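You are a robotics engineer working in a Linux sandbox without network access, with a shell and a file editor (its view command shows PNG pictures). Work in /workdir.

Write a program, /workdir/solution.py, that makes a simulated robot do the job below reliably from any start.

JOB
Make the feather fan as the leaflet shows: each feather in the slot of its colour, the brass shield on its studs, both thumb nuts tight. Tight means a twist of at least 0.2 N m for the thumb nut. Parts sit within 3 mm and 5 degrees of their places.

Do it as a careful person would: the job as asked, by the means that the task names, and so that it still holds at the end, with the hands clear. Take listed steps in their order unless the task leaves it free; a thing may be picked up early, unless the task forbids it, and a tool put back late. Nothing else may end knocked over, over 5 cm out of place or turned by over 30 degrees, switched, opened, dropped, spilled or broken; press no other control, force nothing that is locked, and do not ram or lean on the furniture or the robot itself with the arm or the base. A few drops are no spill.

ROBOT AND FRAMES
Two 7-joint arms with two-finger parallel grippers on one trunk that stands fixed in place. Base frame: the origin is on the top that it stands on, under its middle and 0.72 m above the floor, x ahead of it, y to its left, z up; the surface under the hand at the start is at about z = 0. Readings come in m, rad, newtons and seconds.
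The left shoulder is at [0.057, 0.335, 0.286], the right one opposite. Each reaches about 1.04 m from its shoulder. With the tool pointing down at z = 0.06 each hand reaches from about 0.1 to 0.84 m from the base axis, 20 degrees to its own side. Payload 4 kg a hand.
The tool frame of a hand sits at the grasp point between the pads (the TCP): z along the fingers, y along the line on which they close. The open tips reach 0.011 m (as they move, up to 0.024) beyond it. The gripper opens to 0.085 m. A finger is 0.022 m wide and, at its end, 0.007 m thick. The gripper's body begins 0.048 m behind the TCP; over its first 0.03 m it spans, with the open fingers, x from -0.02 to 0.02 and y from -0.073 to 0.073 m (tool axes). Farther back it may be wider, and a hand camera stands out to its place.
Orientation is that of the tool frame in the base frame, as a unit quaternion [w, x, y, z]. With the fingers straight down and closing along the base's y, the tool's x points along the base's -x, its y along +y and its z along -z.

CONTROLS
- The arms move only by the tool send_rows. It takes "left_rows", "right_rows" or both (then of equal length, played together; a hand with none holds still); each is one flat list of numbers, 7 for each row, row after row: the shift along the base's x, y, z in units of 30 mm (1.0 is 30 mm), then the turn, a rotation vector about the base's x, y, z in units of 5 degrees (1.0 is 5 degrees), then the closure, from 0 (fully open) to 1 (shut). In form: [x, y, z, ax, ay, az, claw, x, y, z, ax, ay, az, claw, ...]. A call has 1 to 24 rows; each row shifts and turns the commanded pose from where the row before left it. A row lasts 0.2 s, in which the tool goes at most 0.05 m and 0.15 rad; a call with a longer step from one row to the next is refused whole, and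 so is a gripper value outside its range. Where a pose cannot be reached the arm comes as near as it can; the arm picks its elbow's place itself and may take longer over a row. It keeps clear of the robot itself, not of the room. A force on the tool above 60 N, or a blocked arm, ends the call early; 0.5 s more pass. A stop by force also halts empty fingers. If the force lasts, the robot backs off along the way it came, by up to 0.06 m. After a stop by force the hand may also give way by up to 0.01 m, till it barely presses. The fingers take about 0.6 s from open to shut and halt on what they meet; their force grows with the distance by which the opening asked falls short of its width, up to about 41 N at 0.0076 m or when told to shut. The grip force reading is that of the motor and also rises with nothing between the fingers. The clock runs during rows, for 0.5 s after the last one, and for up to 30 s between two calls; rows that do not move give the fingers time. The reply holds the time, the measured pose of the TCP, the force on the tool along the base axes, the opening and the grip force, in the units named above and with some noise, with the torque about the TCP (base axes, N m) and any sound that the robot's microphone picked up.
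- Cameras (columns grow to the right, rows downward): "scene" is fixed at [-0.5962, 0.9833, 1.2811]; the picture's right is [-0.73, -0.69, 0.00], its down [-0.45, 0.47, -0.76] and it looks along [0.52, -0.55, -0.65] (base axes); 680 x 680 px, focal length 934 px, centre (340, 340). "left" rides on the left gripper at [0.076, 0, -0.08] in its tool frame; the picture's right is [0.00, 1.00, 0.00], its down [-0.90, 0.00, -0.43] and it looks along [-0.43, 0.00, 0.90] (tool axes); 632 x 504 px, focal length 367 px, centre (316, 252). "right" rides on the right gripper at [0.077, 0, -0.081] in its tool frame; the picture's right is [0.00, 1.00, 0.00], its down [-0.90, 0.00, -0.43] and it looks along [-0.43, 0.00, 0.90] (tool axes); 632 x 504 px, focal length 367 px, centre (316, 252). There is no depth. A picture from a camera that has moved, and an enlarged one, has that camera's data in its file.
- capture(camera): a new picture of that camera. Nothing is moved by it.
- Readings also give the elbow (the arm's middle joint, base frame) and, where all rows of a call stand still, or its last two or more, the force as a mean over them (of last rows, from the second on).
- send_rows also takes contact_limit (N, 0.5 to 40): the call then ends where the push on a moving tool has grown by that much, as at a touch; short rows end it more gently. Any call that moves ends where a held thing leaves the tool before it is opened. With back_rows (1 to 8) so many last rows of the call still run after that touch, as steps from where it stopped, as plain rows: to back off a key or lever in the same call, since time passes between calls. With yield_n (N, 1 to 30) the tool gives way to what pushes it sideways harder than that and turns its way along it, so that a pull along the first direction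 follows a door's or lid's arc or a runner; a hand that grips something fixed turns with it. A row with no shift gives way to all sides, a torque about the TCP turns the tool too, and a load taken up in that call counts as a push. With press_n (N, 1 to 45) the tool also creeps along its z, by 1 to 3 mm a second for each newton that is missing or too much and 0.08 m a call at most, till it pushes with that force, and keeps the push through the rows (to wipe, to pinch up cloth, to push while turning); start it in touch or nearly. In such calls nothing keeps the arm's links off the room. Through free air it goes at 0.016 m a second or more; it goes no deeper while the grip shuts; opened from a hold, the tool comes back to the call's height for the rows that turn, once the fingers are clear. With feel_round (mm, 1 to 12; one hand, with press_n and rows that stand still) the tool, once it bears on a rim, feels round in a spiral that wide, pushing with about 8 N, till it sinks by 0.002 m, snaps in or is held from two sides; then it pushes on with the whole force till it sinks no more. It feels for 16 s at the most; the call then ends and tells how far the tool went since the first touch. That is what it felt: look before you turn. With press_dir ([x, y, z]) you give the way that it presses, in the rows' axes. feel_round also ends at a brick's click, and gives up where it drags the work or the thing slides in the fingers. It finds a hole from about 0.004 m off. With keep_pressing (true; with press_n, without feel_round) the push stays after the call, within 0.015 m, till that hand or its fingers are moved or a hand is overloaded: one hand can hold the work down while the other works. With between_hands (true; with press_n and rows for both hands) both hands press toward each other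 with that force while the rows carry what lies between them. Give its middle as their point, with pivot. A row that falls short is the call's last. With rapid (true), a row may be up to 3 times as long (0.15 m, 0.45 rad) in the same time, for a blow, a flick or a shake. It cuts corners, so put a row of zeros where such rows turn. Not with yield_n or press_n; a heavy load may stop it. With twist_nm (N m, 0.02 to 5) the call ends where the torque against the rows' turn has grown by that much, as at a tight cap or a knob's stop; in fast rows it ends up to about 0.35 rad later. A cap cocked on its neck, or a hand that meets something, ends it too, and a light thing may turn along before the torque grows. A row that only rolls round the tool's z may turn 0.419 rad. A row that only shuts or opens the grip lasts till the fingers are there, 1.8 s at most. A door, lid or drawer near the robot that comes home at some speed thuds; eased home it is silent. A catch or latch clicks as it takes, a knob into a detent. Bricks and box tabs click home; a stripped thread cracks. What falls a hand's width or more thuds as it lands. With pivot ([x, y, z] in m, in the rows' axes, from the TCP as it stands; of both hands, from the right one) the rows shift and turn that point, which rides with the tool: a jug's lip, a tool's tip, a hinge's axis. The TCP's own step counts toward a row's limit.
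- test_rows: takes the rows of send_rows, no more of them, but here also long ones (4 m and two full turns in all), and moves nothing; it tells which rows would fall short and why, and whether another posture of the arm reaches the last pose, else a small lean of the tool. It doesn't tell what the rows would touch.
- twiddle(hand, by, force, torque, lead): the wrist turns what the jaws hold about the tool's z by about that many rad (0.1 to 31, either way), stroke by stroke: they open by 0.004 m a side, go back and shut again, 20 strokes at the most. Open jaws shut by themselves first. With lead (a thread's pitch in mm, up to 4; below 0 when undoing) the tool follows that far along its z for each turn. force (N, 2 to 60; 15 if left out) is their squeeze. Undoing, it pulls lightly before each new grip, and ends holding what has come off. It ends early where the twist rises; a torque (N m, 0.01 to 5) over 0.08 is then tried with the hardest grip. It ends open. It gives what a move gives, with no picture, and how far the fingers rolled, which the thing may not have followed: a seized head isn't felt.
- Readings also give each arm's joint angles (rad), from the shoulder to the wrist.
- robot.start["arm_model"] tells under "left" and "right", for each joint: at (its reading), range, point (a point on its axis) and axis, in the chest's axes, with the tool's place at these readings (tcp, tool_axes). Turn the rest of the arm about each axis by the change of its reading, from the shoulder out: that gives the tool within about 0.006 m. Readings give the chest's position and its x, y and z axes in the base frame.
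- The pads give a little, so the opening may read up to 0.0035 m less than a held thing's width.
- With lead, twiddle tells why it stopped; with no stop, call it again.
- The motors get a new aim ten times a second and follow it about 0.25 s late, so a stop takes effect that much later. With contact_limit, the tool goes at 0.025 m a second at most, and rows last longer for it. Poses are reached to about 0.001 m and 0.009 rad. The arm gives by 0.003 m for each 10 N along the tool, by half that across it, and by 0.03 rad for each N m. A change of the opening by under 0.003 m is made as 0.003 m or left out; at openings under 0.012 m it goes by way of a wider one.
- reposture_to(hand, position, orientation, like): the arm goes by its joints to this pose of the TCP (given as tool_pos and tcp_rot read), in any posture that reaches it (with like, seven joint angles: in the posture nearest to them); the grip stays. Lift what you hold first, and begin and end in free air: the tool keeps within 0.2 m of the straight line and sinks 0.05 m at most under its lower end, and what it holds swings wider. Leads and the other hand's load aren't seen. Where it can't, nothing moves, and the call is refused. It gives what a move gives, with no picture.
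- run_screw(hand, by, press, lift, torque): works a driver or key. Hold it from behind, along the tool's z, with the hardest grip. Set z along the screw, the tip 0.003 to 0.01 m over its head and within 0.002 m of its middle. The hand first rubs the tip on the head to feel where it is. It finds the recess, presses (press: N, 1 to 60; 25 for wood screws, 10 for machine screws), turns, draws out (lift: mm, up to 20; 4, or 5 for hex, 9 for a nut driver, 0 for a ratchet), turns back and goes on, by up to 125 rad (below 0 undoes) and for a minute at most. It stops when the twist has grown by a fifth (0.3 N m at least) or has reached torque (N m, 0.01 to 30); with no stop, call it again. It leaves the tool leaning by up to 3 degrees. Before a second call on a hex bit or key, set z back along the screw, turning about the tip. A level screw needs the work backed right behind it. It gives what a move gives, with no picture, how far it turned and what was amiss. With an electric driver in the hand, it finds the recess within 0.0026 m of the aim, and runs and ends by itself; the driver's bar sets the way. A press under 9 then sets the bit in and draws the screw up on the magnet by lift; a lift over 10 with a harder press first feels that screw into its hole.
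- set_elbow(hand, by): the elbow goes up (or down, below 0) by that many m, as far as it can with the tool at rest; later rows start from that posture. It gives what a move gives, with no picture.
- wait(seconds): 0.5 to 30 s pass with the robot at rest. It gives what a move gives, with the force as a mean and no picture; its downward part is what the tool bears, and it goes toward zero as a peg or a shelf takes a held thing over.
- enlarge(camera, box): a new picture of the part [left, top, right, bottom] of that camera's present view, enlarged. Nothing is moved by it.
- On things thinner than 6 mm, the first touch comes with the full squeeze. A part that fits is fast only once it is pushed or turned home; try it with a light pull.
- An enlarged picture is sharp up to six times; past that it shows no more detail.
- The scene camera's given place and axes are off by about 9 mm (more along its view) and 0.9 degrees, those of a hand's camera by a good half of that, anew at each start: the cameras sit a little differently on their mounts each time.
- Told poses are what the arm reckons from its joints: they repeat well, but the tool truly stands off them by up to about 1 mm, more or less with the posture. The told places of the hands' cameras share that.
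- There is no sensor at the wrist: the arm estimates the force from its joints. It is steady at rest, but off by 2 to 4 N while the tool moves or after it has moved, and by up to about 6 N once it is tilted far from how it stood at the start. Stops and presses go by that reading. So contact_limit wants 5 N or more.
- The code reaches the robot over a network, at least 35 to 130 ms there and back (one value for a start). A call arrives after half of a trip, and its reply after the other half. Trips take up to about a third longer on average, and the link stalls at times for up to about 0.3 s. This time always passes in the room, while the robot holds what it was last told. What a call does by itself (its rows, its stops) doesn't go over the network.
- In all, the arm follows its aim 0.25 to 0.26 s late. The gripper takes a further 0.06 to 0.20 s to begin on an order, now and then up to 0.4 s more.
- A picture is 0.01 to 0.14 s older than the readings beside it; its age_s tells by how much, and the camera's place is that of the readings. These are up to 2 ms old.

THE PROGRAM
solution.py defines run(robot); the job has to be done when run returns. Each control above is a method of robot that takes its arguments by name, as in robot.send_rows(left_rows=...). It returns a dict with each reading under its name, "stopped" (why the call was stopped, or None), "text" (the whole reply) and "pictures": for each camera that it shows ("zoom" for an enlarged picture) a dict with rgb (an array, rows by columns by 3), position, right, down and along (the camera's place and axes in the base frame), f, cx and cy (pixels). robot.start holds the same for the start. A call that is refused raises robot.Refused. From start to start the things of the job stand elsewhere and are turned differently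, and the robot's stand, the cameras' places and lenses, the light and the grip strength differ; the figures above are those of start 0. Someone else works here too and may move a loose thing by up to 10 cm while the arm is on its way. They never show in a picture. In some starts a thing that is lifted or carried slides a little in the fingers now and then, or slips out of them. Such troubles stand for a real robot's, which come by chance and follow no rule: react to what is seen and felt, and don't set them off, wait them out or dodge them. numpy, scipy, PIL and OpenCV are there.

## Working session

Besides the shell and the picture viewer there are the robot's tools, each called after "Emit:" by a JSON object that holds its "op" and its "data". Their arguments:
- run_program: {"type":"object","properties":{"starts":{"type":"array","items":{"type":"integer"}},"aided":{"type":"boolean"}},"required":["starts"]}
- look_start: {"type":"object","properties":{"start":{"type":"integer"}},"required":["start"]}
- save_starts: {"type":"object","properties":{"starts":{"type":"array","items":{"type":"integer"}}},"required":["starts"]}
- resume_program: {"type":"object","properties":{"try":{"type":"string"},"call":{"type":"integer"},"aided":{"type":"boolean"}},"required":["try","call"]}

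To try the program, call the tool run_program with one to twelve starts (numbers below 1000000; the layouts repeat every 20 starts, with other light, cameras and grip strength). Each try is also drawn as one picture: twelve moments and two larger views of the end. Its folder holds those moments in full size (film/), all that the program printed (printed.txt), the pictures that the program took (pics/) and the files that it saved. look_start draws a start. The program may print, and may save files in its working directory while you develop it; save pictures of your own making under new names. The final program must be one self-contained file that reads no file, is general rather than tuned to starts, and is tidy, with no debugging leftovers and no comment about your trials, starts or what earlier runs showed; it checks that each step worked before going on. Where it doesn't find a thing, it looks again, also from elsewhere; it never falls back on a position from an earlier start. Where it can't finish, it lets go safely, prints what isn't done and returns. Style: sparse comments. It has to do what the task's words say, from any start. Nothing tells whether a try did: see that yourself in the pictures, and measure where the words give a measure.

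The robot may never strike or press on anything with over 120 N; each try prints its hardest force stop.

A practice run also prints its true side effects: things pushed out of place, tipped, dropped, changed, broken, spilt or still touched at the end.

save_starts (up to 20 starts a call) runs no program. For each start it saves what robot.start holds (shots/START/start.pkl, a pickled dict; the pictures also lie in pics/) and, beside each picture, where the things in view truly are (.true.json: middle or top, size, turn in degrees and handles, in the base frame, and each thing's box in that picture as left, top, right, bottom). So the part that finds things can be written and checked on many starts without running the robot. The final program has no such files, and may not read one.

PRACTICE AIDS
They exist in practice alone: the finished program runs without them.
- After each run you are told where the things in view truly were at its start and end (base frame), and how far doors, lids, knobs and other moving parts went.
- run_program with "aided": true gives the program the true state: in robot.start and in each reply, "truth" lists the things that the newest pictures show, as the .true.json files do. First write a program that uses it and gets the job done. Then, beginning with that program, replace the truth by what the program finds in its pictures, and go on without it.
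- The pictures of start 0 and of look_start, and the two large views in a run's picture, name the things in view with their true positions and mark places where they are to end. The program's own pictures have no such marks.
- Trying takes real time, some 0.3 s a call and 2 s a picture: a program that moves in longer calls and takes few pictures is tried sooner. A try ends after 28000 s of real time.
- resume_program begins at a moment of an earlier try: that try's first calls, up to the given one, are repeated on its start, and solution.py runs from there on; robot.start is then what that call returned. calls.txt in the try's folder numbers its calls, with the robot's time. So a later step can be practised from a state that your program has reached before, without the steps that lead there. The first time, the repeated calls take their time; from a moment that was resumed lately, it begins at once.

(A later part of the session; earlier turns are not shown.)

```bash
cd /workdir/dev; cat j1.py
```

```text
# ---- the job

WORKPLACE = np.array([[.1, -.55], [.55, .55]])
OVERVIEWS = [(np.array([.33, y, 0]), .15) for y in (-.27, .27)]
PARKING = {hand: shift(.34, .52 * SIDE[hand], .34) @ pointing(-90 * SIDE[hand], 25) for hand in HANDS}
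TRIAL_OFFSETS = .001 * np.array([(0, 0), (0, 0), (0, 0), (-2, 0), (2, 0), (0, -2), (0, 2), (-4, 0), (4, 0)])


def level(T, height):
    return shift(*T[:2, 3], height) @ turn(Z, np.degrees(np.arctan2(T[1, 0], T[0, 0])))


class Job:
    def __init__(self, robot):
        self.rig = Rig(robot)
        self.cameras = Cameras(self.rig)
        self.rows = [[Socket(on_arch(x, angle), colour, angle) for angle, colour in row.items()] for x, row in ROWS]
        self.slots, self.holes = sum(self.rows, []), []
        self.foot, self.surveyed = np.eye(4), False
        self.loose, self.fitted = {SHIELD.name: [], NUT.name: []}, []
        self.hand = self.bound_for = self.stud = self.last_place = None
        self.parked = {}
        for hand in HANDS:
            q, grade = self.rig.postures(hand, [PARKING[hand]], self.fixed())
            elbow = self.rig.arms[hand].forward(q)[1][:, 3, 2]
            self.parked[hand] = q[np.argmax(3 * grade + 2 * elbow - .1 * np.abs(q[:, [0, 2]]).sum(1))]

    # -- room to move

    def far(self):
        return max(s.pose[0, 3] for s in self.holes + self.slots) + .15 if self.surveyed else WORKPLACE[1, 0]

    def fixed(self):
        """All but the feathers. A ramp stands for whatever lies beyond the parts, a slab for what is not yet seen."""
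        far = self.far()
        ramp = [rod((far + .17 * t, -.6, .265 * t), (far + .17 * t, .6, .265 * t), .025, 36) for t in np.linspace(0, 1, 10)]
        if not self.surveyed:
            return np.vstack([MAST, slab((.2, far), WORKPLACE[:, 1], .19, .04)] + ramp)
        parts = [(self.foot, FOOT_SHAPE)] + [(hole.pose, RACK_SHAPE) for hole in self.holes]
        parts += [(T, kind.shape) for kind in (SHIELD, NUT) for T in self.loose[kind.name]]
        parts += [(T, kind.shape) for kind, T in self.fitted]
        return np.vstack([MAST] + ramp + [placed(T, shape) for T, shape in parts])

    def standing(self):
        return [s for s in self.holes + self.slots if s.holds]

    def world(self):
        return np.vstack([self.fixed()] + [placed(s.feather_pose(), FEATHER[s.holds]) for s in self.standing()])

    def grade(self, hand, path, opening, world, floor=BOARD):
        """1 if the hand can follow the path with room to spare, 0 if not at all."""
        bodies = {h: self.rig.body(h, self.parked[h]) for h in HANDS}
        near = np.vstack([world] + [body[:6] for body in bodies.values()])
        room = (hand_gap(path, opening, near, floor).min() + .002) / .004
        if room <= 0:
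            return 0
        large = np.vstack([world[world[:, 3] > .02], bodies[OTHER[hand]]])
        return min(room, self.rig.postures(hand, path, large)[1].max(initial=0))

    def park(self, hand):
        if norm(self.rig.pose(hand) - PARKING[hand]) > .05:
            self.rig.travel(hand, [PARKING[hand]], self.world())

    def go(self, hand, path, opening=None, then=None):
        self.park(OTHER[hand])
        self.hand = hand
        if opening:
            self.rig.open(hand, opening)
        self.rig.travel(hand, path, self.world(), then)

    # -- looking

    def look(self, hand, at, size):
        picture = self.cameras.take(hand, at, size)
        for socket in self.standing():
            picture.hide([COLLAR[socket.holds], VANE[socket.holds]], socket.feather_pose())
        return picture

    def views(self, hand, places, size):
        for target, *view in places:
            try:
                self.go(hand, [viewpoint(target, *view)])
            except Mishap:
                continue
            yield self.look(hand, target, size)

    def look_over(self, centre, reach):
        """Pictures of the table round a point, from above and aslant."""
        places = [(centre + side * reach * Y, 0, -22, .36) for side in (-1, 1)]
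        places += [(centre, heading, 0, .38) for heading in (0, -60, 60, -120, 120)]
        return list(islice(self.views(HANDS[int(centre[1] < 0)], places, 1), 3))

    def searches(self):
        """Pictures from ever other places, beginning where the last part was handled."""
        first = [] if self.last_place is None else [(np.r_[np.clip(self.last_place[:2], *WORKPLACE), 0], .08)]
        for centre, reach in first + OVERVIEWS:
            pictures = self.look_over(centre, reach)
            if pictures:
                yield pictures, np.minimum(around(centre, .2 + reach), (self.far(), np.inf))

    def sight_dots(self, picture, area):
        fits = [align([picture], DOTS, T, (1.5, 1.5, 4, 1, 1, 1), T @ shift(*DOT_CENTRES.mean(0)))
                for score, T in find_foot([picture], area) if score > .4]
        return fits[0] if fits else (None, 0)

    def move_foot(self, pose):
        for slot in self.slots:
            slot.pose = pose @ inv(self.foot) @ slot.pose
        self.foot = pose

    def follow_foot(self):
        centre = self.foot[:3, 3]
        for picture in islice(self.views(HANDS[int(centre[1] > 0)], [(centre, h, 0, .38) for h in (0, -45, 45)], .45), 1):
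            pose, seen = self.sight_dots(picture, around(centre, .2))
            if seen > .35 and norm(apply(pose, DOT_CENTRES) - apply(self.foot, DOT_CENTRES), axis=1).max() > .005:
                self.move_foot(level(pose, 0))

    def survey(self):
        self.holes, self.loose = [], {SHIELD.name: [], NUT.name: []}
        pictures = [picture for centre, reach in OVERVIEWS for picture in self.look_over(centre, reach)]
        foot, seen = max([self.sight_dots(picture, WORKPLACE) for picture in pictures] + [(None, 0)], key=lambda fit: fit[1])
        if seen < .3:
            raise Mishap('the foot is not in sight')
        self.move_foot(level(foot, 0))
        for hand in HANDS:
            top, sightings = apply(self.foot, DOT_CENTRES.mean(0)), []
            places = [(top, *view, .27) for view in ((0, -22), (0, 12), (-50, 0), (50, 0), (-90, 0), (90, 0))]
            for picture in self.views(hand, places, .22):
                pose, seen = self.sight_dots(picture, around(top, .08))
                if seen > .3:
                    sightings.append((picture, picture.project(apply(pose, DOT_CENTRES))))
                if len(sightings) == 4:
                    break
            self.move_foot(self.cameras.calibrate(hand, sightings, self.foot))
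        for picture in pictures:
            picture.pose = picture.told @ self.cameras.mount[picture.hand]
        for colour, n in Counter(slot.colour for slot in self.slots).items():
            found = [T for score, T in find_standing(pictures, WORKPLACE, colour)[:n] if score > .65]
            self.holes += [Socket(T, holds=colour) for T in found]
            for picture, T in product(pictures, found):
                picture.hide([VANE[colour]], T)
        if len(self.holes) < len(self.slots) / 2:
            raise Mishap('the racks are not in sight')
        places = np.array([hole.pose[:3, 3] for hole in self.holes])
        steps = places[np.argsort(norm(places[:, None] - places, axis=2))[:, 1]] - places
        across = np.median(steps * np.sign(steps @ self.foot[:3, 1])[:, None], 0)
        for hole in self.holes:
            hole.pose = hole.pose @ turn(Z, np.degrees(np.arctan2(-across[0], across[1])))
        for kind in (SHIELD, NUT):
            self.seek(kind, pictures, WORKPLACE)
        self.surveyed = True

    def refit(self, picture, look, spread, guesses=(np.eye(4),)):
        """Corrects where the hand's load sits between the fingers."""
        load, tool = self.rig.load[picture.hand], self.rig.pose(picture.hand)
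        fits = [align([picture], look, tool @ load.pose @ guess, spread, tool @ PADS) for guess in guesses]
        pose, seen = max(fits, key=lambda fit: fit[1])
        load.pose = inv(tool) @ pose
        return seen

    def held(self, hand):
        return self.rig.pose(hand) @ self.rig.load[hand].pose

    # -- feathers

    def fill(self, row):
        while missing := Counter(slot.colour for slot in self.slots) - Counter(s.holds for s in self.standing()):
            self.recover(next(iter(missing)))
        for source, target, hand, grasp in Planner(self.rig, self.fixed(), self.parked).plan(self.holes, row, self.slots):
            self.transfer(source, target, hand, feather_grasp(*grasp))

    def transfer(self, source, target, hand, grasp):
        colour, (off, over, home, back) = source.holds, feather_path(source.pose, grasp)
        self.go(hand, [off, back, home, over], GRASP_OPENING, feather_path(target.pose, grasp))
        source.holds, self.bound_for = None, target
        pose = self.sight_collar(hand, colour, source.pose, (1, 1, 4) if source.colour else (3, 3, .5))
        if not source.colour:
            source.pose = level(pose, RACK)
        self.draw(hand, colour, pose, grasp)
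        self.deliver(hand, colour, target, grasp)

    def sight_collar(self, hand, colour, pose, spread):
        picture = self.look(hand, apply(pose, .015 * Z), .09)
        pose, seen = align([picture], [COLLAR[colour]], pose, (*spread, 0, 0, 0))
        if seen < (.12 if share([picture], apply(pose, COLLAR_AXIS), colour) > .4 else .3):
            raise Mishap(f'the {colour} feather is not where it should be')
        return pose

    def seize_feather(self, hand, colour, pose):
        x, y, _ = pose[:3, :3].T @ self.rig.pose(hand)[:3, 2]
        rest = shift(-.06, 0, .004) @ turn(Y, 75) @ shift(z=TANG) @ turn(Z, -np.degrees(np.arctan2(y, x)))
        self.rig.seize(hand, pose, FEATHER[colour], .0117, rest)

    def draw(self, hand, colour, pose, grasp):
        rig, (off, _, home, back) = self.rig, feather_path(pose, grasp)
        rig.open(hand, GRASP_OPENING)
        rig.glide(hand, back, home, step=.01)
        self.seize_feather(hand, colour, pose)
        try:
            rig.glide(hand, pose @ shift(z=.035) @ grasp, step=.008)
        except Mishap:
            rig.load[hand] = None
            rig.glide(hand, home, step=.003, contact_limit=6)
            raise
        rig.glide(hand, off, step=.012)

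    def deliver(self, hand, colour, socket, grasp):
        rig = self.rig
        self.go(hand, feather_path(socket.pose, grasp))
        for _ in range(3):
            try:
                seat = self.insert(hand, colour, socket)
            except Mishap:
                rig.glide(hand, shift(*.05 * socket.pose[:3, 2]) @ rig.pose(hand), step=.008)
                raise
            rig.open(hand, RELEASE_OPENING)
            rig.glide(hand, rig.pose(hand) @ shift(z=-.028), feather_path(seat, grasp)[0], step=.008)
            pose = self.sight_collar(hand, colour, Socket(seat, angle=socket.angle).feather_pose(), (.7, .7, 4))
            if (inv(seat) @ pose)[2, 3] < .002:
                socket.holds = colour
                return
            self.draw(hand, colour, pose, grasp)
        raise Mishap(f'the {colour} feather does not stay down')

    def insert(self, hand, colour, socket):
        rig, load, seat = self.rig, self.rig.load[hand], socket.pose
        look, play = TANG_FACES + 2 * [COLLAR[colour]], (1.5, .8, 1.5, .5, 3, .5)
        close_up = lambda: self.cameras.take(hand, apply(self.held(hand), -.003 * Z), .075, masks=2)
        height = lambda: (inv(seat) @ self.held(hand))[2, 3]
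        picture, before = close_up(), load.pose
        if self.refit(picture, look, play) < .2:
            load.pose = before
            self.refit(picture, look, play, [shift(z=-slide) for slide in (0, .005, .01)])
        for x, y in TRIAL_OFFSETS:
            tool = lambda u: seat @ shift(x, y, u) @ inv(load.pose)
            rig.glide(hand, tool(TANG + .006), step=.012)
            self.refit(close_up(), look, play)
            seat = self.sight_socket(hand, colour, socket)
            rig.glide(hand, tool(TANG + .003))
            if rig.glide(hand, tool(TANG - .006), step=.0012, contact_limit=6):
                for push in (7, 18):
                    rig.glide(hand, tool(-.003), step=.003, contact_limit=push)
                    if height() < .002:
                        return seat
            else:
                # The tip rests on the wood, which fixes the one direction that the camera can't judge.
                pose = shift(*(TANG - .0005 - height()) * seat[:3, 2]) @ self.held(hand)
                across = unit(np.cross(rig.pose(hand)[:3, 1], seat[:3, 2]))
                tip = frame(np.c_[across, np.cross(seat[:3, 2], across), seat[:3, 2]], apply(pose, -TANG * Z))
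                load.pose = inv(rig.pose(hand)) @ align([close_up()], look, pose, (3, .8, .6, .5, 4, .7), tip)[0]
            rig.glide(hand, shift(*(TANG + .005 - height()) * seat[:3, 2]) @ rig.pose(hand), step=.008)
        raise Mishap(f'the {colour} feather does not go in')

    def sight_socket(self, hand, colour, socket):
        picture = self.look(hand, socket.pose[:3, 3], .11)
        picture.hide(TANG_FACES + [COLLAR[colour], VANE[colour]], self.held(hand))
        marks, pose = (ARCH_MARKS, self.foot) if socket.colour else (HOLE_MARKS, socket.pose)
        fit, seen = align([picture], marks, pose, (1.3, 1.3, .6, 0, 0, 0))
        if seen < .15:
            raise Mishap('the slot is not where it was')
        return fit @ inv(pose) @ socket.pose

    def recover(self, colour):
        """Finds a feather that is in none of the known places, and gets it into a hole or its slot."""
        for pictures, area in self.searches():
            fit = lambda T: align(pictures, feather_look(colour), T, (3, 3, 3, 3, 3, 12), T @ shift(z=.03))
            empty = [s for s in self.holes + self.slots if not s.holds and s.colour in (None, colour)]
            for score, T in find_standing(pictures, area, colour):
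                if score > .6 and all(norm(T[:3, 3] - hole.pose[:3, 3]) > .03 for hole in self.holes):
                    empty.append(Socket(frame(self.holes[0].pose[:3, :3], T[:3, 3])))
            for socket in empty:
                if rate(pictures, feather_probes(colour), [socket.feather_pose()])[0] > .35:
                    pose, seen = fit(socket.feather_pose())
                    if seen > .2 and norm(apply(inv(socket.pose) @ pose, .015 * Z)[:2]) < .005:
                        return self.adopt(socket, colour)
            lying = [fit(T) for score, T in find_feather(pictures, area, colour) if score > .5 and T[0, 3] < self.far() - .02]
            for pose, _ in sorted(lying, key=lambda found: -found[1])[:3]:
                pose, seen = self.examine(colour, pose)
                if seen > .3:
                    return self.pick_up(colour, pose)
        raise Mishap(f'a {colour} feather is not to be found')

    def adopt(self, socket, colour):
        socket.holds = colour
        if socket.colour:
            filled = {s: s.holds for s in self.standing()}
            way = Planner(self.rig, self.fixed(), self.parked).best_grasp(socket, socket, filled)[1]
            if way:
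                self.transfer(socket, socket, way[0], feather_grasp(*way[1]))
        elif socket not in self.holes:
            self.holes.append(socket)

    def examine(self, colour, pose):
        middle = apply(pose, .05 * Z)
        places = [(middle, *view, .32) for view in ((0, -22), (-60, 5), (60, 5), (0, 10), (-120, 0), (120, 0))]
        pictures = list(islice(self.views(HANDS[int(middle[1] < 0)], places, .3), 3))
        if len(pictures) < 2:
            return pose, 0
        pose = search(pictures, feather_probes(colour), pose[None], (3, 3, 4, 3, 4, 15), 1)[0][1]
        for spread in ((3, 3, 3, 3, 3, 12), (1.5, 1.5, 1.5, 1.5, 1.5, 6)):
            pose, seen = align(pictures, feather_look(colour), pose, spread, pose @ shift(z=.03))
        return pose, seen

    def pick_up(self, colour, pose):
        """Takes a lying feather to an empty socket or, if no grasp serves for both, to a better place to lie."""
        rig, world = self.rig, self.world()
        floor = BOARD if apply(pose, .015 * Z)[2] > BOARD + .002 else 0
        sockets = [hole for hole in self.holes if not hole.holds]
        sockets += [s for s in [self.bound_for] if s and s.colour == colour and not s.holds]
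        approach = lambda T: [shift(z=.06) @ T @ shift(z=-.04), T @ shift(z=-.025), T]
        ways = []
        for tilt, heading, hand in product((30, 38, 45, 60, 90), range(0, 360, 15), HANDS):
            grasp = feather_grasp(heading, tilt, .005 / np.sin(np.radians(tilt)))
            if (pose @ grasp)[2, 2] < -.3 and (grade := self.grade(hand, approach(pose @ grasp), .018, world, floor)) > .1:
                ways.append((.3 * grade, hand, grasp, None, np.eye(4)))
                for socket, flip in product(sockets if tilt <= 45 else (), (np.eye(4), turn(Z, 180))):
                    both = min(grade, self.grade(hand, feather_path(socket.pose, flip @ grasp), RELEASE_OPENING, world))
                    ways.append((both + .3 * grade - .2 * bool(socket.colour), hand, grasp, socket, flip))
                    if both == grade:
                        break
        if not ways:
            raise Mishap(f'the {colour} feather lies out of reach')
        _, hand, grasp, socket, flip = max(ways, key=lambda way: way[0] + .05 * rig.random.random())
        self.go(hand, approach(pose @ grasp), GRASP_OPENING)
        picture = self.look(hand, apply(pose, .02 * Z), .12)
        pose, _ = align([picture], feather_look(colour), pose, (1.5, 1.5, 1.5, 1, 1, 2), pose @ shift(z=.03))
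        off, near, home = approach(pose @ grasp)
        rig.glide(hand, near, step=.01)
        if not rig.glide(hand, home, step=.002, contact_limit=5):
            rig.glide(hand, shift(z=.001) @ rig.pose(hand))
        self.seize_feather(hand, colour, pose @ inv(flip))
        rig.glide(hand, shift(z=.07) @ rig.pose(hand), step=.008)
        if socket:
            self.deliver(hand, colour, socket, flip @ grasp)
        else:
            self.let_go()

    # -- shield and nuts

    def seek(self, kind, pictures, area):
        for score, pose in kind.find(pictures, area):
            known = [(other, T) for other in (SHIELD, NUT) for T in self.loose[other.name]]
            known += [(other, T) for other, T in self.fitted if other is kind]
            gaps = [ball_gap(pose[None, None, :3, 3], 0, placed(T, other.shape))[0] for other, T in known]
            if score > .7 and min(gaps, default=1) > .008 and sum(other is kind for other, _ in known) < kind.number:
                pose, seen = align(pictures, kind.look, pose, (2, 2, 2, 1, 1, 1))
                if seen > .3:
                    self.loose[kind.name].append(level(pose, pose[2, 3]) if pose[2, 2] > .995 else pose)

    def fetch(self, kind, grasps, placing):
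        """Picks up a loose part with the hand and grasp that also suit the path placing(grasp)."""
        rig, known = self.rig, self.loose[kind.name]
        for pictures, area in () if known else self.searches():
            self.seek(kind, pictures, area)
            if known:
                break
        if not known:
            raise Mishap(f'a {kind.name} is not to be found')
        pose, world = known[0], self.world()
        inward = .06 * (self.foot[:2, 3] - pose[:2, 3]) / max(norm(self.foot[:2, 3] - pose[:2, 3]), .2)
        approach = lambda T: [shift(*inward, .09) @ T, shift(z=.03) @ T, T]
        floor = min(BOARD, (pose @ inv(kind.rest))[2, 3] + .002)
        ways = []
        for hand, grasp in product(HANDS, grasps):
            grade = self.grade(hand, approach(pose @ grasp), BRASS_OPENING, world, floor)
            ways.append((grade and min(grade, self.grade(hand, placing(grasp), BRASS_OPENING, world)), hand, grasp))
        grade, hand, grasp = max(ways, key=lambda way: round(way[0], 1))
        if not grade:
            raise Mishap(f'the {kind.name} lies out of reach')
        self.go(hand, approach(pose @ grasp), .06, placing(grasp))
        known.pop(0)
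        for leg, spread in ((1, (3, 3, 1, .5, .5, 2)), (2, (1.5, 1.5, .7, .5, .5, 1))):
            picture = self.look(hand, pose[:3, 3], .08 + 2 * np.abs(kind.shape[:, 1]).max())
            pose, seen = align([picture], kind.look, pose, spread)
            if seen < .3:
                raise Mishap(f'the {kind.name} is not where it was')
            rig.open(hand, (.06, BRASS_OPENING)[leg - 1])
            rig.glide(hand, approach(pose @ grasp)[leg], step=.005, contact_limit=10)
        rig.seize(hand, pose, kind.shape, kind.width, kind.rest)
        rig.glide(hand, *approach(pose @ grasp)[1::-1], step=.01)
        return hand, grasp

    def sight_studs(self, picture, kind, studs):
        picture.hide(kind.look, self.held(picture.hand))
        foot, seen = align([picture], studs, self.foot, (1.2, 1.2, .3, 0, 0, .3))
        return foot if seen > .25 else self.foot

    def feel_round(self, hand):
        self.rig.send(hand, [np.zeros(6)] * 2, press_n=8, feel_round=4, press_dir=[0, 0, -1])

    def fit_shield(self):
        rig, seat = self.rig, self.foot @ SHIELD_SEAT
        placing = lambda grasp: [shift(z=z) @ seat @ grasp for z in (.06, .02, 0)]
        grasps = [shield_grasp(heading, tilt) for tilt in (8, 0, 16) for heading in (-15, 15, -30, 30, -45, 45, -75, 75)]
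        hand, grasp = self.fetch(SHIELD, grasps, placing)
        self.go(hand, placing(grasp))
        load = rig.load[hand]
        for x, y in TRIAL_OFFSETS[1:7] / 2:
            tool = lambda z: seat @ shift(x, y, z) @ inv(load.pose)
            picture = self.look(hand, self.held(hand)[:3, 3], 1)
            for spread in ((2, .7, 2, 2, 5, 5), (1, .5, 1, 1, 2, 1)):
                self.refit(picture, SHIELD_LOOK, spread)
            seat = self.sight_studs(picture, SHIELD, STUD_LOOK) @ SHIELD_SEAT
            rig.glide(hand, tool(.022), step=.01)
            self.refit(self.look(hand, self.held(hand)[:3, 3], 1), SHIELD_LOOK, (1, .5, 1, 1, 2, 1))
            rig.glide(hand, tool(.02))
            if not rig.glide(hand, tool(.011), step=.001, contact_limit=6):
                self.feel_round(hand)
            if self.held(hand)[2, 3] < STUD_TOP - .003:
                rig.glide(hand, shift(z=MARBLE - .002 - self.held(hand)[2, 3]) @ rig.pose(hand), step=.002, contact_limit=7)
            if self.held(hand)[2, 3] < MARBLE + .004:
                break
            rig.glide(hand, shift(z=MARBLE + .06 - self.held(hand)[2, 3]) @ rig.pose(hand), step=.008)
        else:
            raise Mishap('the shield does not go onto its studs')
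        rig.open(hand, BRASS_OPENING)
        rig.glide(hand, shift(z=.05) @ rig.pose(hand), step=.01)
        pose, seen = align([self.look(hand, seat[:3, 3], 1)], SHIELD_LOOK, seat, (1, 1, 2.5, 1.5, 1.5, .7))
        if seen < .3 or norm(apply(pose, SHIELD_SHAPE[:, :3]) - apply(seat, SHIELD_SHAPE[:, :3]), axis=1).mean() > .003:
            raise Mishap('the shield does not lie flat on the foot')
        self.fitted.append((SHIELD, seat))

    def stroke(self, axis):
        """Tool poses: standing off a stud, then the start, the middle and the end of one turning stroke."""
        poses = [level(axis, NUT_SEAT + .001) @ nut_grasp(heading, .0075) for heading in (40, 0, -40)]
        return [shift(-.01, 0, .045) @ poses[0]] + poses

    def sight_nut(self, hand, axis):
        """How far the nut on this stud still stands above the shield."""
        picture = self.look(hand, level(axis, NUT_SEAT)[:3, 3], .07)
        fits = [align([picture], NUT_LOOK, level(axis, NUT_SEAT + gap), (.5, .5, 2, 0, 0, 0)) for gap in (0, .003, .006)]
        pose, seen = max(fits, key=lambda fit: fit[1])
        if seen < .25:
            raise Mishap('the thumb nut is not on its stud')
        return pose[2, 3] - NUT_SEAT

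    def start_nut(self, n):
        rig, axis = self.rig, self.foot @ shift(*STUDS[n])
        grasps = [nut_grasp(heading, .009) for heading in (30, -30, 60, -60, 0, 90, -90, 135, -135, 180)]
        hand, _ = self.fetch(NUT, grasps, lambda grasp: self.stroke(axis))
        load = rig.load[hand]
        self.go(hand, self.stroke(axis))
        for x, y in TRIAL_OFFSETS[1:7]:
            picture = self.look(hand, self.held(hand)[:3, 3] - .015 * Z, .1)
            self.refit(picture, NUT_LOOK, (2, .5, 2, .5, 4, 0))
            axis = self.sight_studs(picture, NUT, STUD_LOOK[n:n + 1]) @ shift(*STUDS[n])
            above = frame(self.held(hand)[:3, :3], axis[:3, 3] + (x, y, 0))
            rig.glide(hand, level(above, STUD_TOP + NUT_HEIGHT + .003) @ inv(load.pose), step=.01)
            self.feel_round(hand)
            if self.held(hand)[2, 3] < STUD_TOP + NUT_HEIGHT - .004:
                break
            rig.glide(hand, self.stroke(axis)[0], step=.008)
        else:
            raise Mishap('the thumb nut does not go onto its stud')
        axis = frame(self.foot[:3, :3], self.held(hand)[:3, 3])
        rig.open(hand, .034)
        rig.glide(hand, shift(z=.015) @ rig.pose(hand), self.stroke(axis)[0], step=.01)
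        gap = self.sight_nut(hand, axis)
        if gap > .0105:
            raise Mishap('the thumb nut stays on top of its stud')
        self.fitted.append((NUT, level(axis, NUT_SEAT + .006)))
        self.stud = hand, axis, gap

    def tighten(self):
        rig, (hand, axis, first) = self.rig, self.stud
        off, *stroke = path = self.stroke(axis)
        stops, before = 0, 1
        for _ in range(9):
            self.go(hand, path, .034)
            gap = self.sight_nut(hand, axis)
            if gap < max(.002, first - .004) and (stops > 1 or gap > before - .0004):
                return
            stops, before = 0, gap
            rig.glide(hand, shift(z=.015) @ stroke[0], stroke[0], step=.01)
            for _ in range(8):
                stops = 0 if rig.glide(hand, *stroke[1:], opening=0, twist_nm=.45) else stops + 1
                rig.glide(hand, stroke[0], opening=.034)
                if stops > 1:
                    break
            rig.glide(hand, shift(z=.015) @ stroke[0], off, step=.01)
        raise Mishap('the thumb nut does not come down tight')

    # -- when a step goes wrong

    def let_go(self):
        """Sets down what the working hand holds, and draws the hand back."""
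        rig, hand = self.rig, self.hand
        if hand is None:
            return
        load = rig.load[hand]
        if load and load.width > .001:
            self.set_down(hand, load)
        self.last_place = rig.pose(hand)[:3, 3]
        rig.open(hand, max(rig.opening(hand) + .006, RELEASE_OPENING))
        if self.last_place[2] < .2:
            back = rig.pose(hand) @ shift(z=-.03)
            rig.glide(hand, back, shift(z=.03) @ back, step=.006, contact_limit=10)
        self.hand = None

    def set_down(self, hand, load):
        world = self.world()
        poses = np.array([shift(*self.foot[:2, 3] + (x, y), BOARD) @ turn(Z, yaw) @ load.rest
                          for yaw, x, y in product((180, 135, 225, 90, 270, 0), np.arange(-.06, .1, .04), np.arange(-.36, .37, .04))])
        lying = (load.shape[::3, :3] @ poses[:, :3, :3].transpose(0, 2, 1) + poses[:, None, :3, 3]) * [1, 1, 0] + .02 * Z
        room = ball_gap(lying, 0, world) - np.linspace(0, .02, len(poses))
        for pose in poses[np.argsort(-room - .004 * self.rig.random.random(len(room)))[:80]]:
            path = [shift(z=z) @ pose @ inv(load.pose) for z in (.08, 0)]
            if self.grade(hand, path, load.width + .006, world) > .6:
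                self.go(hand, path)
                self.rig.glide(hand, path[1], step=.004, contact_limit=6)
                return
        raise Mishap('there is no room to set the part down')

    def persist(self, step, *arguments):
        for attempt in range(6):
            try:
                if attempt:
                    self.let_go()
                    if self.surveyed:
                        self.follow_foot()
                step(*arguments)
                return True
            except (Mishap, self.rig.robot.Refused) as mishap:
                print(mishap)
        return False

    def withdraw(self):
        self.let_go()
        for hand in HANDS:
            self.park(hand)


def run(robot):
    job = Job(robot)
    steps = [('finding the parts', job.survey),
             ('the long feathers', job.fill, job.rows[0]),
             ('the short feathers', job.fill, job.rows[1]),
             ('the shield', job.fit_shield),
             ('putting on the first thumb nut', job.start_nut, 0),
             ('tightening the first thumb nut', job.tighten),
             ('putting on the second thumb nut', job.start_nut, 1),
             ('tightening the second thumb nut', job.tighten)]
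    while steps and job.persist(*steps[0][1:]):
        steps.pop(0)
    job.persist(job.withdraw)
    print('Not done: ' + ', '.join(step[0] for step in steps) if steps else 'The fan is finished.')
```

```bash
cd /workdir/dev; cat k1.py w1.py
```

```text
"""Builds the feather fan: the long row, the short row, the shield, the two thumb nuts."""
from collections import Counter, namedtuple
from functools import cache
from heapq import heappop, heappush
from itertools import count, islice, product

import cv2
import numpy as np
from scipy.ndimage import gaussian_filter1d
from scipy.optimize import least_squares
from scipy.sparse.csgraph import shortest_path
from scipy.spatial import ConvexHull
from scipy.spatial.distance import cdist
from scipy.spatial.transform import Rotation as Rot

HANDS = ('left', 'right')
OTHER = {'left': 'right', 'right': 'left'}
SIDE = {'left': 1, 'right': -1}
X, Y, Z = np.eye(3)
inv = np.linalg.inv
norm = np.linalg.norm


class Mishap(Exception):
    """A step did not work."""


# ---- geometry

def unit(v):
    return v / norm(v, axis=-1, keepdims=True)


def frame(R=np.eye(3), p=(0, 0, 0)):
    T = np.eye(4)
    T[:3, :3], T[:3, 3] = R, p
    return T


def shift(x=0., y=0., z=0.):
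    return frame(p=(x, y, z))


def turn(axis, deg):
    return frame(Rot.from_rotvec(np.radians(deg) * axis).as_matrix())


def nudge(v):
    return frame(Rot.from_rotvec(v[3:6]).as_matrix(), v[:3])


def apply(T, points):
    return np.asarray(points) @ T[:3, :3].T + T[:3, 3]


def pointing(heading, tilt):
    """Tool leaning by tilt from the vertical, its fingers toward heading, its camera underneath."""
    return turn(Z, heading) @ turn(Y, 180 - tilt)


def balls(points, radius):
    points = np.reshape(points, (-1, 3))
    return np.c_[points, np.broadcast_to(radius, len(points))]


def rod(a, b, radius, n):
    return balls(np.linspace(a, b, n), radius)


def slab(xs, ys, top, radius):
    axes = [np.linspace(a + radius, b - radius, int((b - a) / radius / 1.4) + 1) for a, b in (xs, ys)]
    return balls(np.stack(np.meshgrid(*axes, top - radius), -1), radius)


def placed(T, shape):
    return np.c_[apply(T, shape[:, :3]), shape[:, 3]]


def ball_gap(centres, radii, shape):
    """Least distance, up to 5 cm, between each set of balls and a shape."""
    gaps, radii = [], np.reshape(radii, (-1, 1))
    for points in centres:
        low, high = (points - radii).min(0) - .05, (points + radii).max(0) + .05
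        near = shape[((shape[:, :3] + shape[:, 3:] > low) & (shape[:, :3] - shape[:, 3:] < high)).all(1)]
        gaps.append((cdist(points, near[:, :3]) - near[:, 3] - radii).min(initial=.05))
    return np.array(gaps)


# ---- the robot's body

MAST = np.vstack([rod((0, 0, .03), (0, 0, .09), .055, 2), rod((-.07, 0, .1), (.09, 0, .1), .035, 6),
                  rod((0, 0, .09), (-.144, 0, .715), .028, 20), rod((-.144, 0, .715), (-.14, 0, .87), .035, 5),
                  rod((-.14, 0, .87), (0, 0, .83), .07, 4)])
LINK_RADII = np.repeat([.05, .052, .048, .045], [6, 12, 10, 4])
HAND_BALLS = np.array([[0, 0, -.02, .07], [.02, 0, -.08, .09], [.02, 0, -.14, .09]])
CAMERA = frame(np.c_[Y, unit(np.array([-.9, 0, -.43])), unit(np.array([-.43, 0, .9]))], (.076, 0, -.08))


def fingertip(opening):
    return np.sqrt(.0575 ** 2 - (opening / 2 - .0055) ** 2) - .033


def hand_boxes(opening):
    h, tip = opening / 2, fingertip(opening)
    finger = [(.011, h, h + .0065, tip - .006, tip),
              (.011, h, h + .013, tip - .0375, tip - .006),
              (.0135, h, h + .022, tip - .046, tip - .0375),
              (.0195, max(0, h - .012), h + .032, tip - .064, tip - .046),
              (.0195, 0, max(.052, h + .031), tip - .078, tip - .064),
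              (.0195, 0, max(.063, h + .028), -.095, tip - .078)]
    boxes = [(-x, x, *sorted((s * a, s * b)), c, d) for x, a, b, c, d in finger for s in (-1, 1)]
    boxes += [(-.0375, .0375, -.0425, .0425, -.15, -.075), (-.055, -.03, -.02, .02, -.125, -.083),
              (.03, .1, -.047, .047, -.125, -.078), (-.045, .085, -.05, .05, -.185, -.125)]
    return np.reshape(boxes, (-1, 3, 2))


def hand_gap(T, opening, shape, floor):
    """Least distance between the hand, at each of the poses T, and a set of balls."""
    boxes = hand_boxes(opening)
    middle, half = boxes.mean(2), np.diff(boxes)[..., 0] / 2
    T = np.reshape(T, (-1, 4, 4))
    local = (shape[:, :3] - T[:, None, :3, 3]) @ T[:, :3, :3]
    i, j = np.nonzero((np.abs(local - [.02, 0, -.08]) - shape[:, 3:] < [.11, .105, .135]).all(2))
    d = np.abs(local[i, j, None] - middle) - half
    d = norm(np.maximum(d, 0), axis=2) + np.minimum(d.max(2), 0)
    gap = (T[:, 2, :3] @ middle.T - np.abs(T[:, 2, :3]) @ half.T).min(1) + T[:, 2, 3] - floor
    np.minimum.at(gap, i, d.min(1) - shape[j, 3])
    return np.minimum(gap, .03)


class Arm:
    """Kinematics of one arm, for many postures at once."""

    def __init__(self, start, hand):
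        model, chest = start['arm_model'][hand], np.array(start['chest position'])
        self.at, self.axis = np.array(model['at']), unit(np.array(model['axis']))
        self.low, self.high = np.array(model['range']).T
        self.point = np.array(model['point']) + chest
        self.tool = frame(Rot.from_matrix(np.array(model['tool_axes']).T).as_matrix(), model['tcp'] + chest)
        self.cross = np.array([np.cross(np.eye(3), a) for a in self.axis])
        self.seeds = np.random.default_rng(0).uniform(self.low, self.high, (96, 7)) * [1, .5, 1, 1, 1, .8, 1]

    def forward(self, q):
        d = (np.atleast_2d(q) - self.at)[..., None, None]
        turns = np.eye(3) + np.sin(d) * self.cross + (1 - np.cos(d)) * (self.cross @ self.cross)
        T = np.tile(np.eye(4), (len(d), 1, 1))
        points, axes = np.empty((2, len(d), 7, 3))
        R, t = T[:, :3, :3], T[:, :3, 3]
        for i in range(7):
            points[:, i], axes[:, i] = R @ self.point[i] + t, R @ self.axis[i]
            R = R @ turns[:, i]
            t = points[:, i] - R @ self.point[i]
        T[:, :3, :3], T[:, :3, 3] = R, t
        T = T @ self.tool
        return T, points, np.concatenate([np.cross(axes, T[:, None, :3, 3] - points), .3 * axes], 2)

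    def inverse(self, goal, q, steps=20):
        q = np.array(np.atleast_2d(q), float)
        for _ in range(steps):
            T, _, J = self.forward(q)
            spin = Rot.from_matrix(goal[..., :3, :3] @ T[:, :3, :3].transpose(0, 2, 1)).as_rotvec()
            error = np.c_[goal[..., :3, 3] - T[:, :3, 3], .3 * spin]
            good = norm(error, axis=1) < 1e-4
            if good.all():
                break
            dq = (J @ np.linalg.solve(J.transpose(0, 2, 1) @ J + 1e-4 * np.eye(6), error[..., None]))[..., 0]
            q += dq * np.minimum(1, .6 / (np.abs(dq).max(1, keepdims=True) + 1e-9))
        return q, good

    def ease(self, q):
        """1 where every joint is far enough from its stops for the arm to follow rows calmly."""
        slack = np.minimum(q - self.low, self.high - q)
        return (slack / [.4, .4, .4, .12, .4, .3, .4]).min(-1)

    def agility(self, q):
        return np.linalg.svd(self.forward(q)[2], compute_uv=False)[:, -1] / .06

    def links(self, q):
        T, points, _ = self.forward(q)
        shoulder, elbow, wrist = points[:, 1], points[:, 3], points[:, 5]
        flange = T[:, :3, 3] - .19 * T[:, :3, 2]
        spans = [(shoulder * [1, 1, 0], shoulder, 6), (shoulder, elbow, 12), (elbow, wrist, 10), (wrist, flange, 4)]
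        return T, np.concatenate([np.linspace(a, b, n + 1, axis=1)[:, 1:] for a, b, n in spans], 1)


class Load:
    """What a hand holds: its shape, its pose in the tool frame, and how it may be laid on the table."""

    def __init__(self, shape, pose, width, rest):
        self.shape, self.pose, self.width, self.rest = shape, pose, width, rest


class Rig:
    """Both arms, with what they hold."""

    def __init__(self, robot):
        self.robot, self.state = robot, robot.start
        self.arms = {h: Arm(robot.start, h) for h in HANDS}
        self.asked = {h: self.opening(h) for h in HANDS}
        self.load = dict.fromkeys(HANDS)
        self.random = np.random.default_rng(0)

    def joints(self, hand):
        return np.array(self.state[hand + '_joint angles'])

    def pose(self, hand):
        w, x, y, z = self.state[hand + '_tcp_rot']
        return frame(Rot.from_quat([x, y, z, w]).as_matrix(), self.state[hand + '_tool_pos'])

    def opening(self, hand):
        return self.state[hand + '_opening']

    def body(self, hand, q):
        T, links = self.arms[hand].links(q)
        return np.vstack([balls(links[0], LINK_RADII), [[*links[0, 5], .065]], placed(T[0], HAND_BALLS)])

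    def link_gap(self, links, world):
        links, radii = links[:, 8:], LINK_RADII[8:]
        room = np.minimum(links - [-.35, -.9, 0], [.9, .9, 1.4] - links).min(2) - radii
        return np.minimum(ball_gap(links, radii, world), room.min(1)) - .01

    def postures(self, hand, path, world):
        """Postures at the first pose of a path, and for each a grade: 1 if it follows the path with ease."""
        arm = self.arms[hand]
        spans = [norm(apply(T, [0, 0, -.31]) - arm.point[1]) for T in path]
        if min(spans) < .245 or max(spans) > .73:
            return np.zeros((0, 7)), np.zeros(0)
        q, good = arm.inverse(path[0], np.vstack([arm.seeds, self.joints(hand)]))
        q = (q + np.pi) % (2 * np.pi) - np.pi
        q = first = q[good & (arm.ease(q) > .1)]
        grade = np.ones(len(q))
        for T in path if len(q) else ():
            q, good = arm.inverse(T, q, 8)
            gap = self.link_gap(arm.links(q)[1], world)
            grade = np.min([grade, good, arm.ease(q), arm.agility(q), gap / .015], 0)
        return first[grade > 0], grade[grade > 0]

    def route(self, hand, goal, world):
        """Postures that lead to the goal on straight lines of the joints."""
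        arm, start, load = self.arms[hand], self.joints(hand), self.load[hand]
        near = np.vstack([world, self.body(hand, start)[:6]])

        def gaps(q):
            T, links = arm.links(q)
            gap = np.minimum(hand_gap(T, self.opening(hand), near, BOARD), self.link_gap(links, world))
            if load:
                held = apply(load.pose, load.shape[:, :3]) @ T[:, :3, :3].transpose(0, 2, 1) + T[:, None, :3, 3]
                gap = np.min([gap, ball_gap(held, load.shape[:, 3], near), held[..., 2].min(1) - BOARD], 0)
            return gap, T[:, :3, 3]

        end_gaps, ends = gaps([start, goal])

        def free(q):
            gap, p = gaps(q)
            need = (end_gaps - .003 + .1 * norm(p[:, None] - ends, axis=2)).min(1)
            return gap > np.minimum(need, .022), p

        def passable(a, b, stray):
            for n in (7, int(np.abs(b - a) @ [.7, .7, .5, .5, .35, .35, .1] / .02) + 3):
                ok, p = free(np.linspace(a, b, n))
                line = np.linspace(p[0], p[-1], n)
                if not ok.all() or norm(p - line, axis=1).max() > stray or p[:, 2].min() < line[:, 2].min() - .04:
                    return False
            return True

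        if passable(start, goal, .05 if load else .15):
            return [goal]
        for spread, stray in ((.1, .04), (.25, .05), (.5, .08), (.9, .15)):
            t = np.clip(self.random.uniform(-.1, 1.1, (200, 1)), 0, 1)
            via = start + t * (goal - start) + self.random.normal(0, spread, (200, 7)) * self.random.random((200, 1))
            T = arm.forward(via)[0]
            T[:, :3, 3] = ends[0] + t * (ends[1] - ends[0]) + self.random.normal(0, stray / 2, (200, 3))
            T[:, 2, 3] += self.random.uniform(0, .2, 200)
            via = arm.inverse(T, via, 5)[0]
            nodes = np.vstack([start, goal, via[(arm.ease(via) > .1) & (arm.agility(via) > .4) & free(via)[0]]])
            p = arm.forward(nodes)[0][:, :3, 3]
            cost = np.abs(nodes[:, None] - nodes).max(2) + 4 * norm(p[:, None] - p, axis=2) + .3
            tested = set()
            for _ in range(150):
                before = shortest_path(cost, indices=0, return_predecessors=True)[1]
                if before[1] < 0:
                    break
                way = [1]
                while way[0]:
                    way.insert(0, before[way[0]])
                for edge in zip(way, way[1:]):
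                    if edge not in tested and not passable(*nodes[list(edge)], stray if load else .15):
                        cost[edge] = cost[edge[::-1]] = 0
                        break
                    tested.add(edge)
                else:
                    return nodes[way[1:]]
        return None

    def travel(self, hand, path, world, then=None):
        """Brings the tool to the first pose of a path, in a posture that suits it and the path that comes next."""
        arm, world = self.arms[hand], np.vstack([world, self.body(OTHER[hand], self.joints(OTHER[hand]))])
        q, grade = self.postures(hand, path, world)
        if len(q):
            merit = 3 * grade + 2 * arm.forward(q)[1][:, 3, 2] - .1 * np.abs(q[:, [0, 2]]).sum(1)
            merit -= (.6 if self.load[hand] else .25) * np.abs(q - self.joints(hand)).max(1)
            later, grade = self.postures(hand, then, world) if then else ((), ())
            if len(later):
                merit += (3 * grade - .6 * np.abs(q[:, None] - later).max(2)).max(1)
            q = q[np.argsort(-merit)[:5]]
        for goal in q:
            route = self.route(hand, goal, world)
            if route is not None and all(self.reposture(hand, via) for via in route):
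                return
        raise Mishap(f'the {hand} arm finds no way to {np.round(path[0][:3, 3], 2)}')

    def reposture(self, hand, q, splits=2):
        T = self.arms[hand].forward(q)[0][0]
        x, y, z, w = Rot.from_matrix(T[:3, :3]).as_quat().tolist()
        try:
            self.take_in(self.robot.reposture_to(hand=hand, position=T[:3, 3].tolist(), orientation=[w, x, y, z],
                                                 like=q.tolist()))
        except self.robot.Refused:
            return splits > 0 and all(self.reposture(hand, via, splits - 1) for via in ((self.joints(hand) + q) / 2, q))
        return norm(self.pose(hand)[:3, 3] - T[:3, 3]) < .01

    def take_in(self, reply):
        self.state = reply
        for hand, load in self.load.items():
            if load and abs(self.opening(hand) - load.width) > .0018:
                load.width = self.opening(hand)
                raise Mishap(f'the part slipped in the {hand} hand')

    def send(self, hand, rows, **options):
        claw = np.clip(1 - self.asked[hand] / .085, 0, 1)
        for i in range(0, len(rows), 24):
            flat = [float(v) for row in rows[i:i + 24] for v in (*row, claw)]
            self.take_in(self.robot.send_rows(**{hand + '_rows': flat}, **options))
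            if self.state['stopped']:
                return False
        return True

    def glide(self, hand, *poses, step=.015, opening=None, **options):
        """Sets the opening, then goes on straight lines through the poses; False if the move was stopped."""
        rows, here = [], self.pose(hand)
        if opening is not None:
            self.asked[hand], rows = opening, [np.zeros(6)]
        for T in poses:
            move, spin = T[:3, 3] - here[:3, 3], Rot.from_matrix(T[:3, :3] @ here[:3, :3].T).as_rotvec()
            n = int(max(norm(move) / step, norm(spin) / .145)) + 1
            rows += [np.r_[move / .03, spin / np.radians(5)] / n] * n
            here = T
        return self.send(hand, rows, **options)

    def open(self, hand, opening):
        self.load[hand] = None
        if self.asked[hand] != opening:
            self.glide(hand, opening=opening)

    def seize(self, hand, pose, shape, width, rest):
        self.glide(hand, opening=0)
        if abs(self.opening(hand) - width) > .002:
            raise Mishap(f'the {hand} hand missed its grip')
        self.load[hand] = Load(shape, inv(self.pose(hand)) @ pose, self.opening(hand), rest)
        return self.load[hand]


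# ---- the parts, in metres; a feather's frame lies where its tang enters a slot, z along the quill

BOARD, RACK, MARBLE = .009, .0315, .031
ARCH_AXIS, ARCH_RADIUS, TANG = .007, .074, .0205
ROWS = ((.0492, {-40: 'red', -24: 'green', -8: 'brown', 8: 'brown', 24: 'green', 40: 'red'}),
        (.0192, {-32: 'yellow', -16: 'blue', 0: 'white', 16: 'blue', 32: 'yellow'}))
LENGTH = dict(red=.1545, green=.1545, brown=.1545, yellow=.1095, blue=.1095, white=.1095)
STUDS, STUD_TOP = np.array([[-.038, -.068, MARBLE], [-.038, .068, MARBLE]]), .047
SHIELD_SEAT, NUT_HEIGHT, NUT_SEAT, PITCH = shift(-.032, 0, MARBLE), .013, .0465, .001


def on_arch(x, angle, radius=ARCH_RADIUS):
    return shift(x, 0, ARCH_AXIS) @ turn(X, -angle) @ shift(z=radius)


def feather_shape(colour):
    length = LENGTH[colour]
    parts = [rod((0, 0, .008), (0, 0, .023), .006, 4), rod((0, 0, .003 - TANG), (0, 0, 0), .003, 4)]
    for z in np.arange(.03, length, .006):
        half = min(.017, .006 + .031 * (z - .028) / (length - .028), .008 + .6 * (length - z)) - .0015
        parts.append(rod((0, -half, z), (0, half, z), .0015, 5))
    return np.vstack(parts)


FEATHER = {colour: feather_shape(colour) for colour in LENGTH}
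RACK_SHAPE = slab((-.012, .012), (-.032, .032), 0, .006)
FOOT_SHAPE = np.vstack([slab((-.065, .065), (-.12, .12), MARBLE, .008)]
                       + [placed(on_arch(0, a), rod((.014, 0, -.006), (.054, 0, -.006), .006, 6)) for a in range(-70, 71, 7)]
                       + [rod(s, s + .013 * Z, .003, 4) for s in STUDS])
SHIELD_SHAPE = np.vstack([slab((-.02, .032), (-.082, .082), .003, .0045), rod((0, 0, .005), (0, 0, .012), .009, 2)]
                         + [placed(turn(X, a), rod((.0305, 0, .02), (.0305, 0, .045), .003, 5)) for a in range(-90, 91, 12)])
NUT_SHAPE = balls([[.0065 * np.cos(a), .0065 * np.sin(a), -.0065] for a in np.arange(6) * np.pi / 3], .0065)


def feather_grasp(heading, tilt, reach=.011):
    """The tool in a feather's frame: the pads hold the collar and pass under the vane."""
    return shift(z=.025) @ pointing(heading, tilt) @ shift(.011, 0, reach - .025)


def shield_grasp(heading, tilt):
    return shift(z=.009) @ pointing(heading, tilt) @ shift(z=-.0235)


def nut_grasp(heading, depth):
    return shift(z=-depth) @ pointing(heading, 8) @ shift(z=-.023)


GRASP_OPENING, RELEASE_OPENING, BRASS_OPENING = .02, .0155, .04
PADS = shift(-.008, 0, .019)
GRASPS = [(heading, tilt) for headings, tilts in (((-15, 15, 165, 195), (30, 25, 35, 22)),
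                                                  ((-105, -75, 75, 105), (35, 30, 42)),
                                                  ((-45, 45, 135, 225), (35, 40, 45)))
          for tilt in tilts for heading in headings]


def feather_path(seat, grasp):
    """Tool poses: standing off, over the slot, in the slot, and drawn back from the collar."""
    return [seat @ shift(z=.035) @ grasp @ shift(z=-.055), seat @ shift(z=TANG + .005) @ grasp, seat @ grasp,
            seat @ grasp @ shift(z=-.028)]


class Socket:
    """A slot of the arch (with its colour and angle) or a hole in a rack."""

    def __init__(self, pose, colour=None, angle=0, holds=None):
        self.pose, self.colour, self.angle, self.holds = pose, colour, angle, holds

    def feather_pose(self):
        sag = 3.4 * np.sign(self.angle)
        return self.pose @ shift(z=-.01) @ turn(X, -sag) @ shift(z=.01)
```

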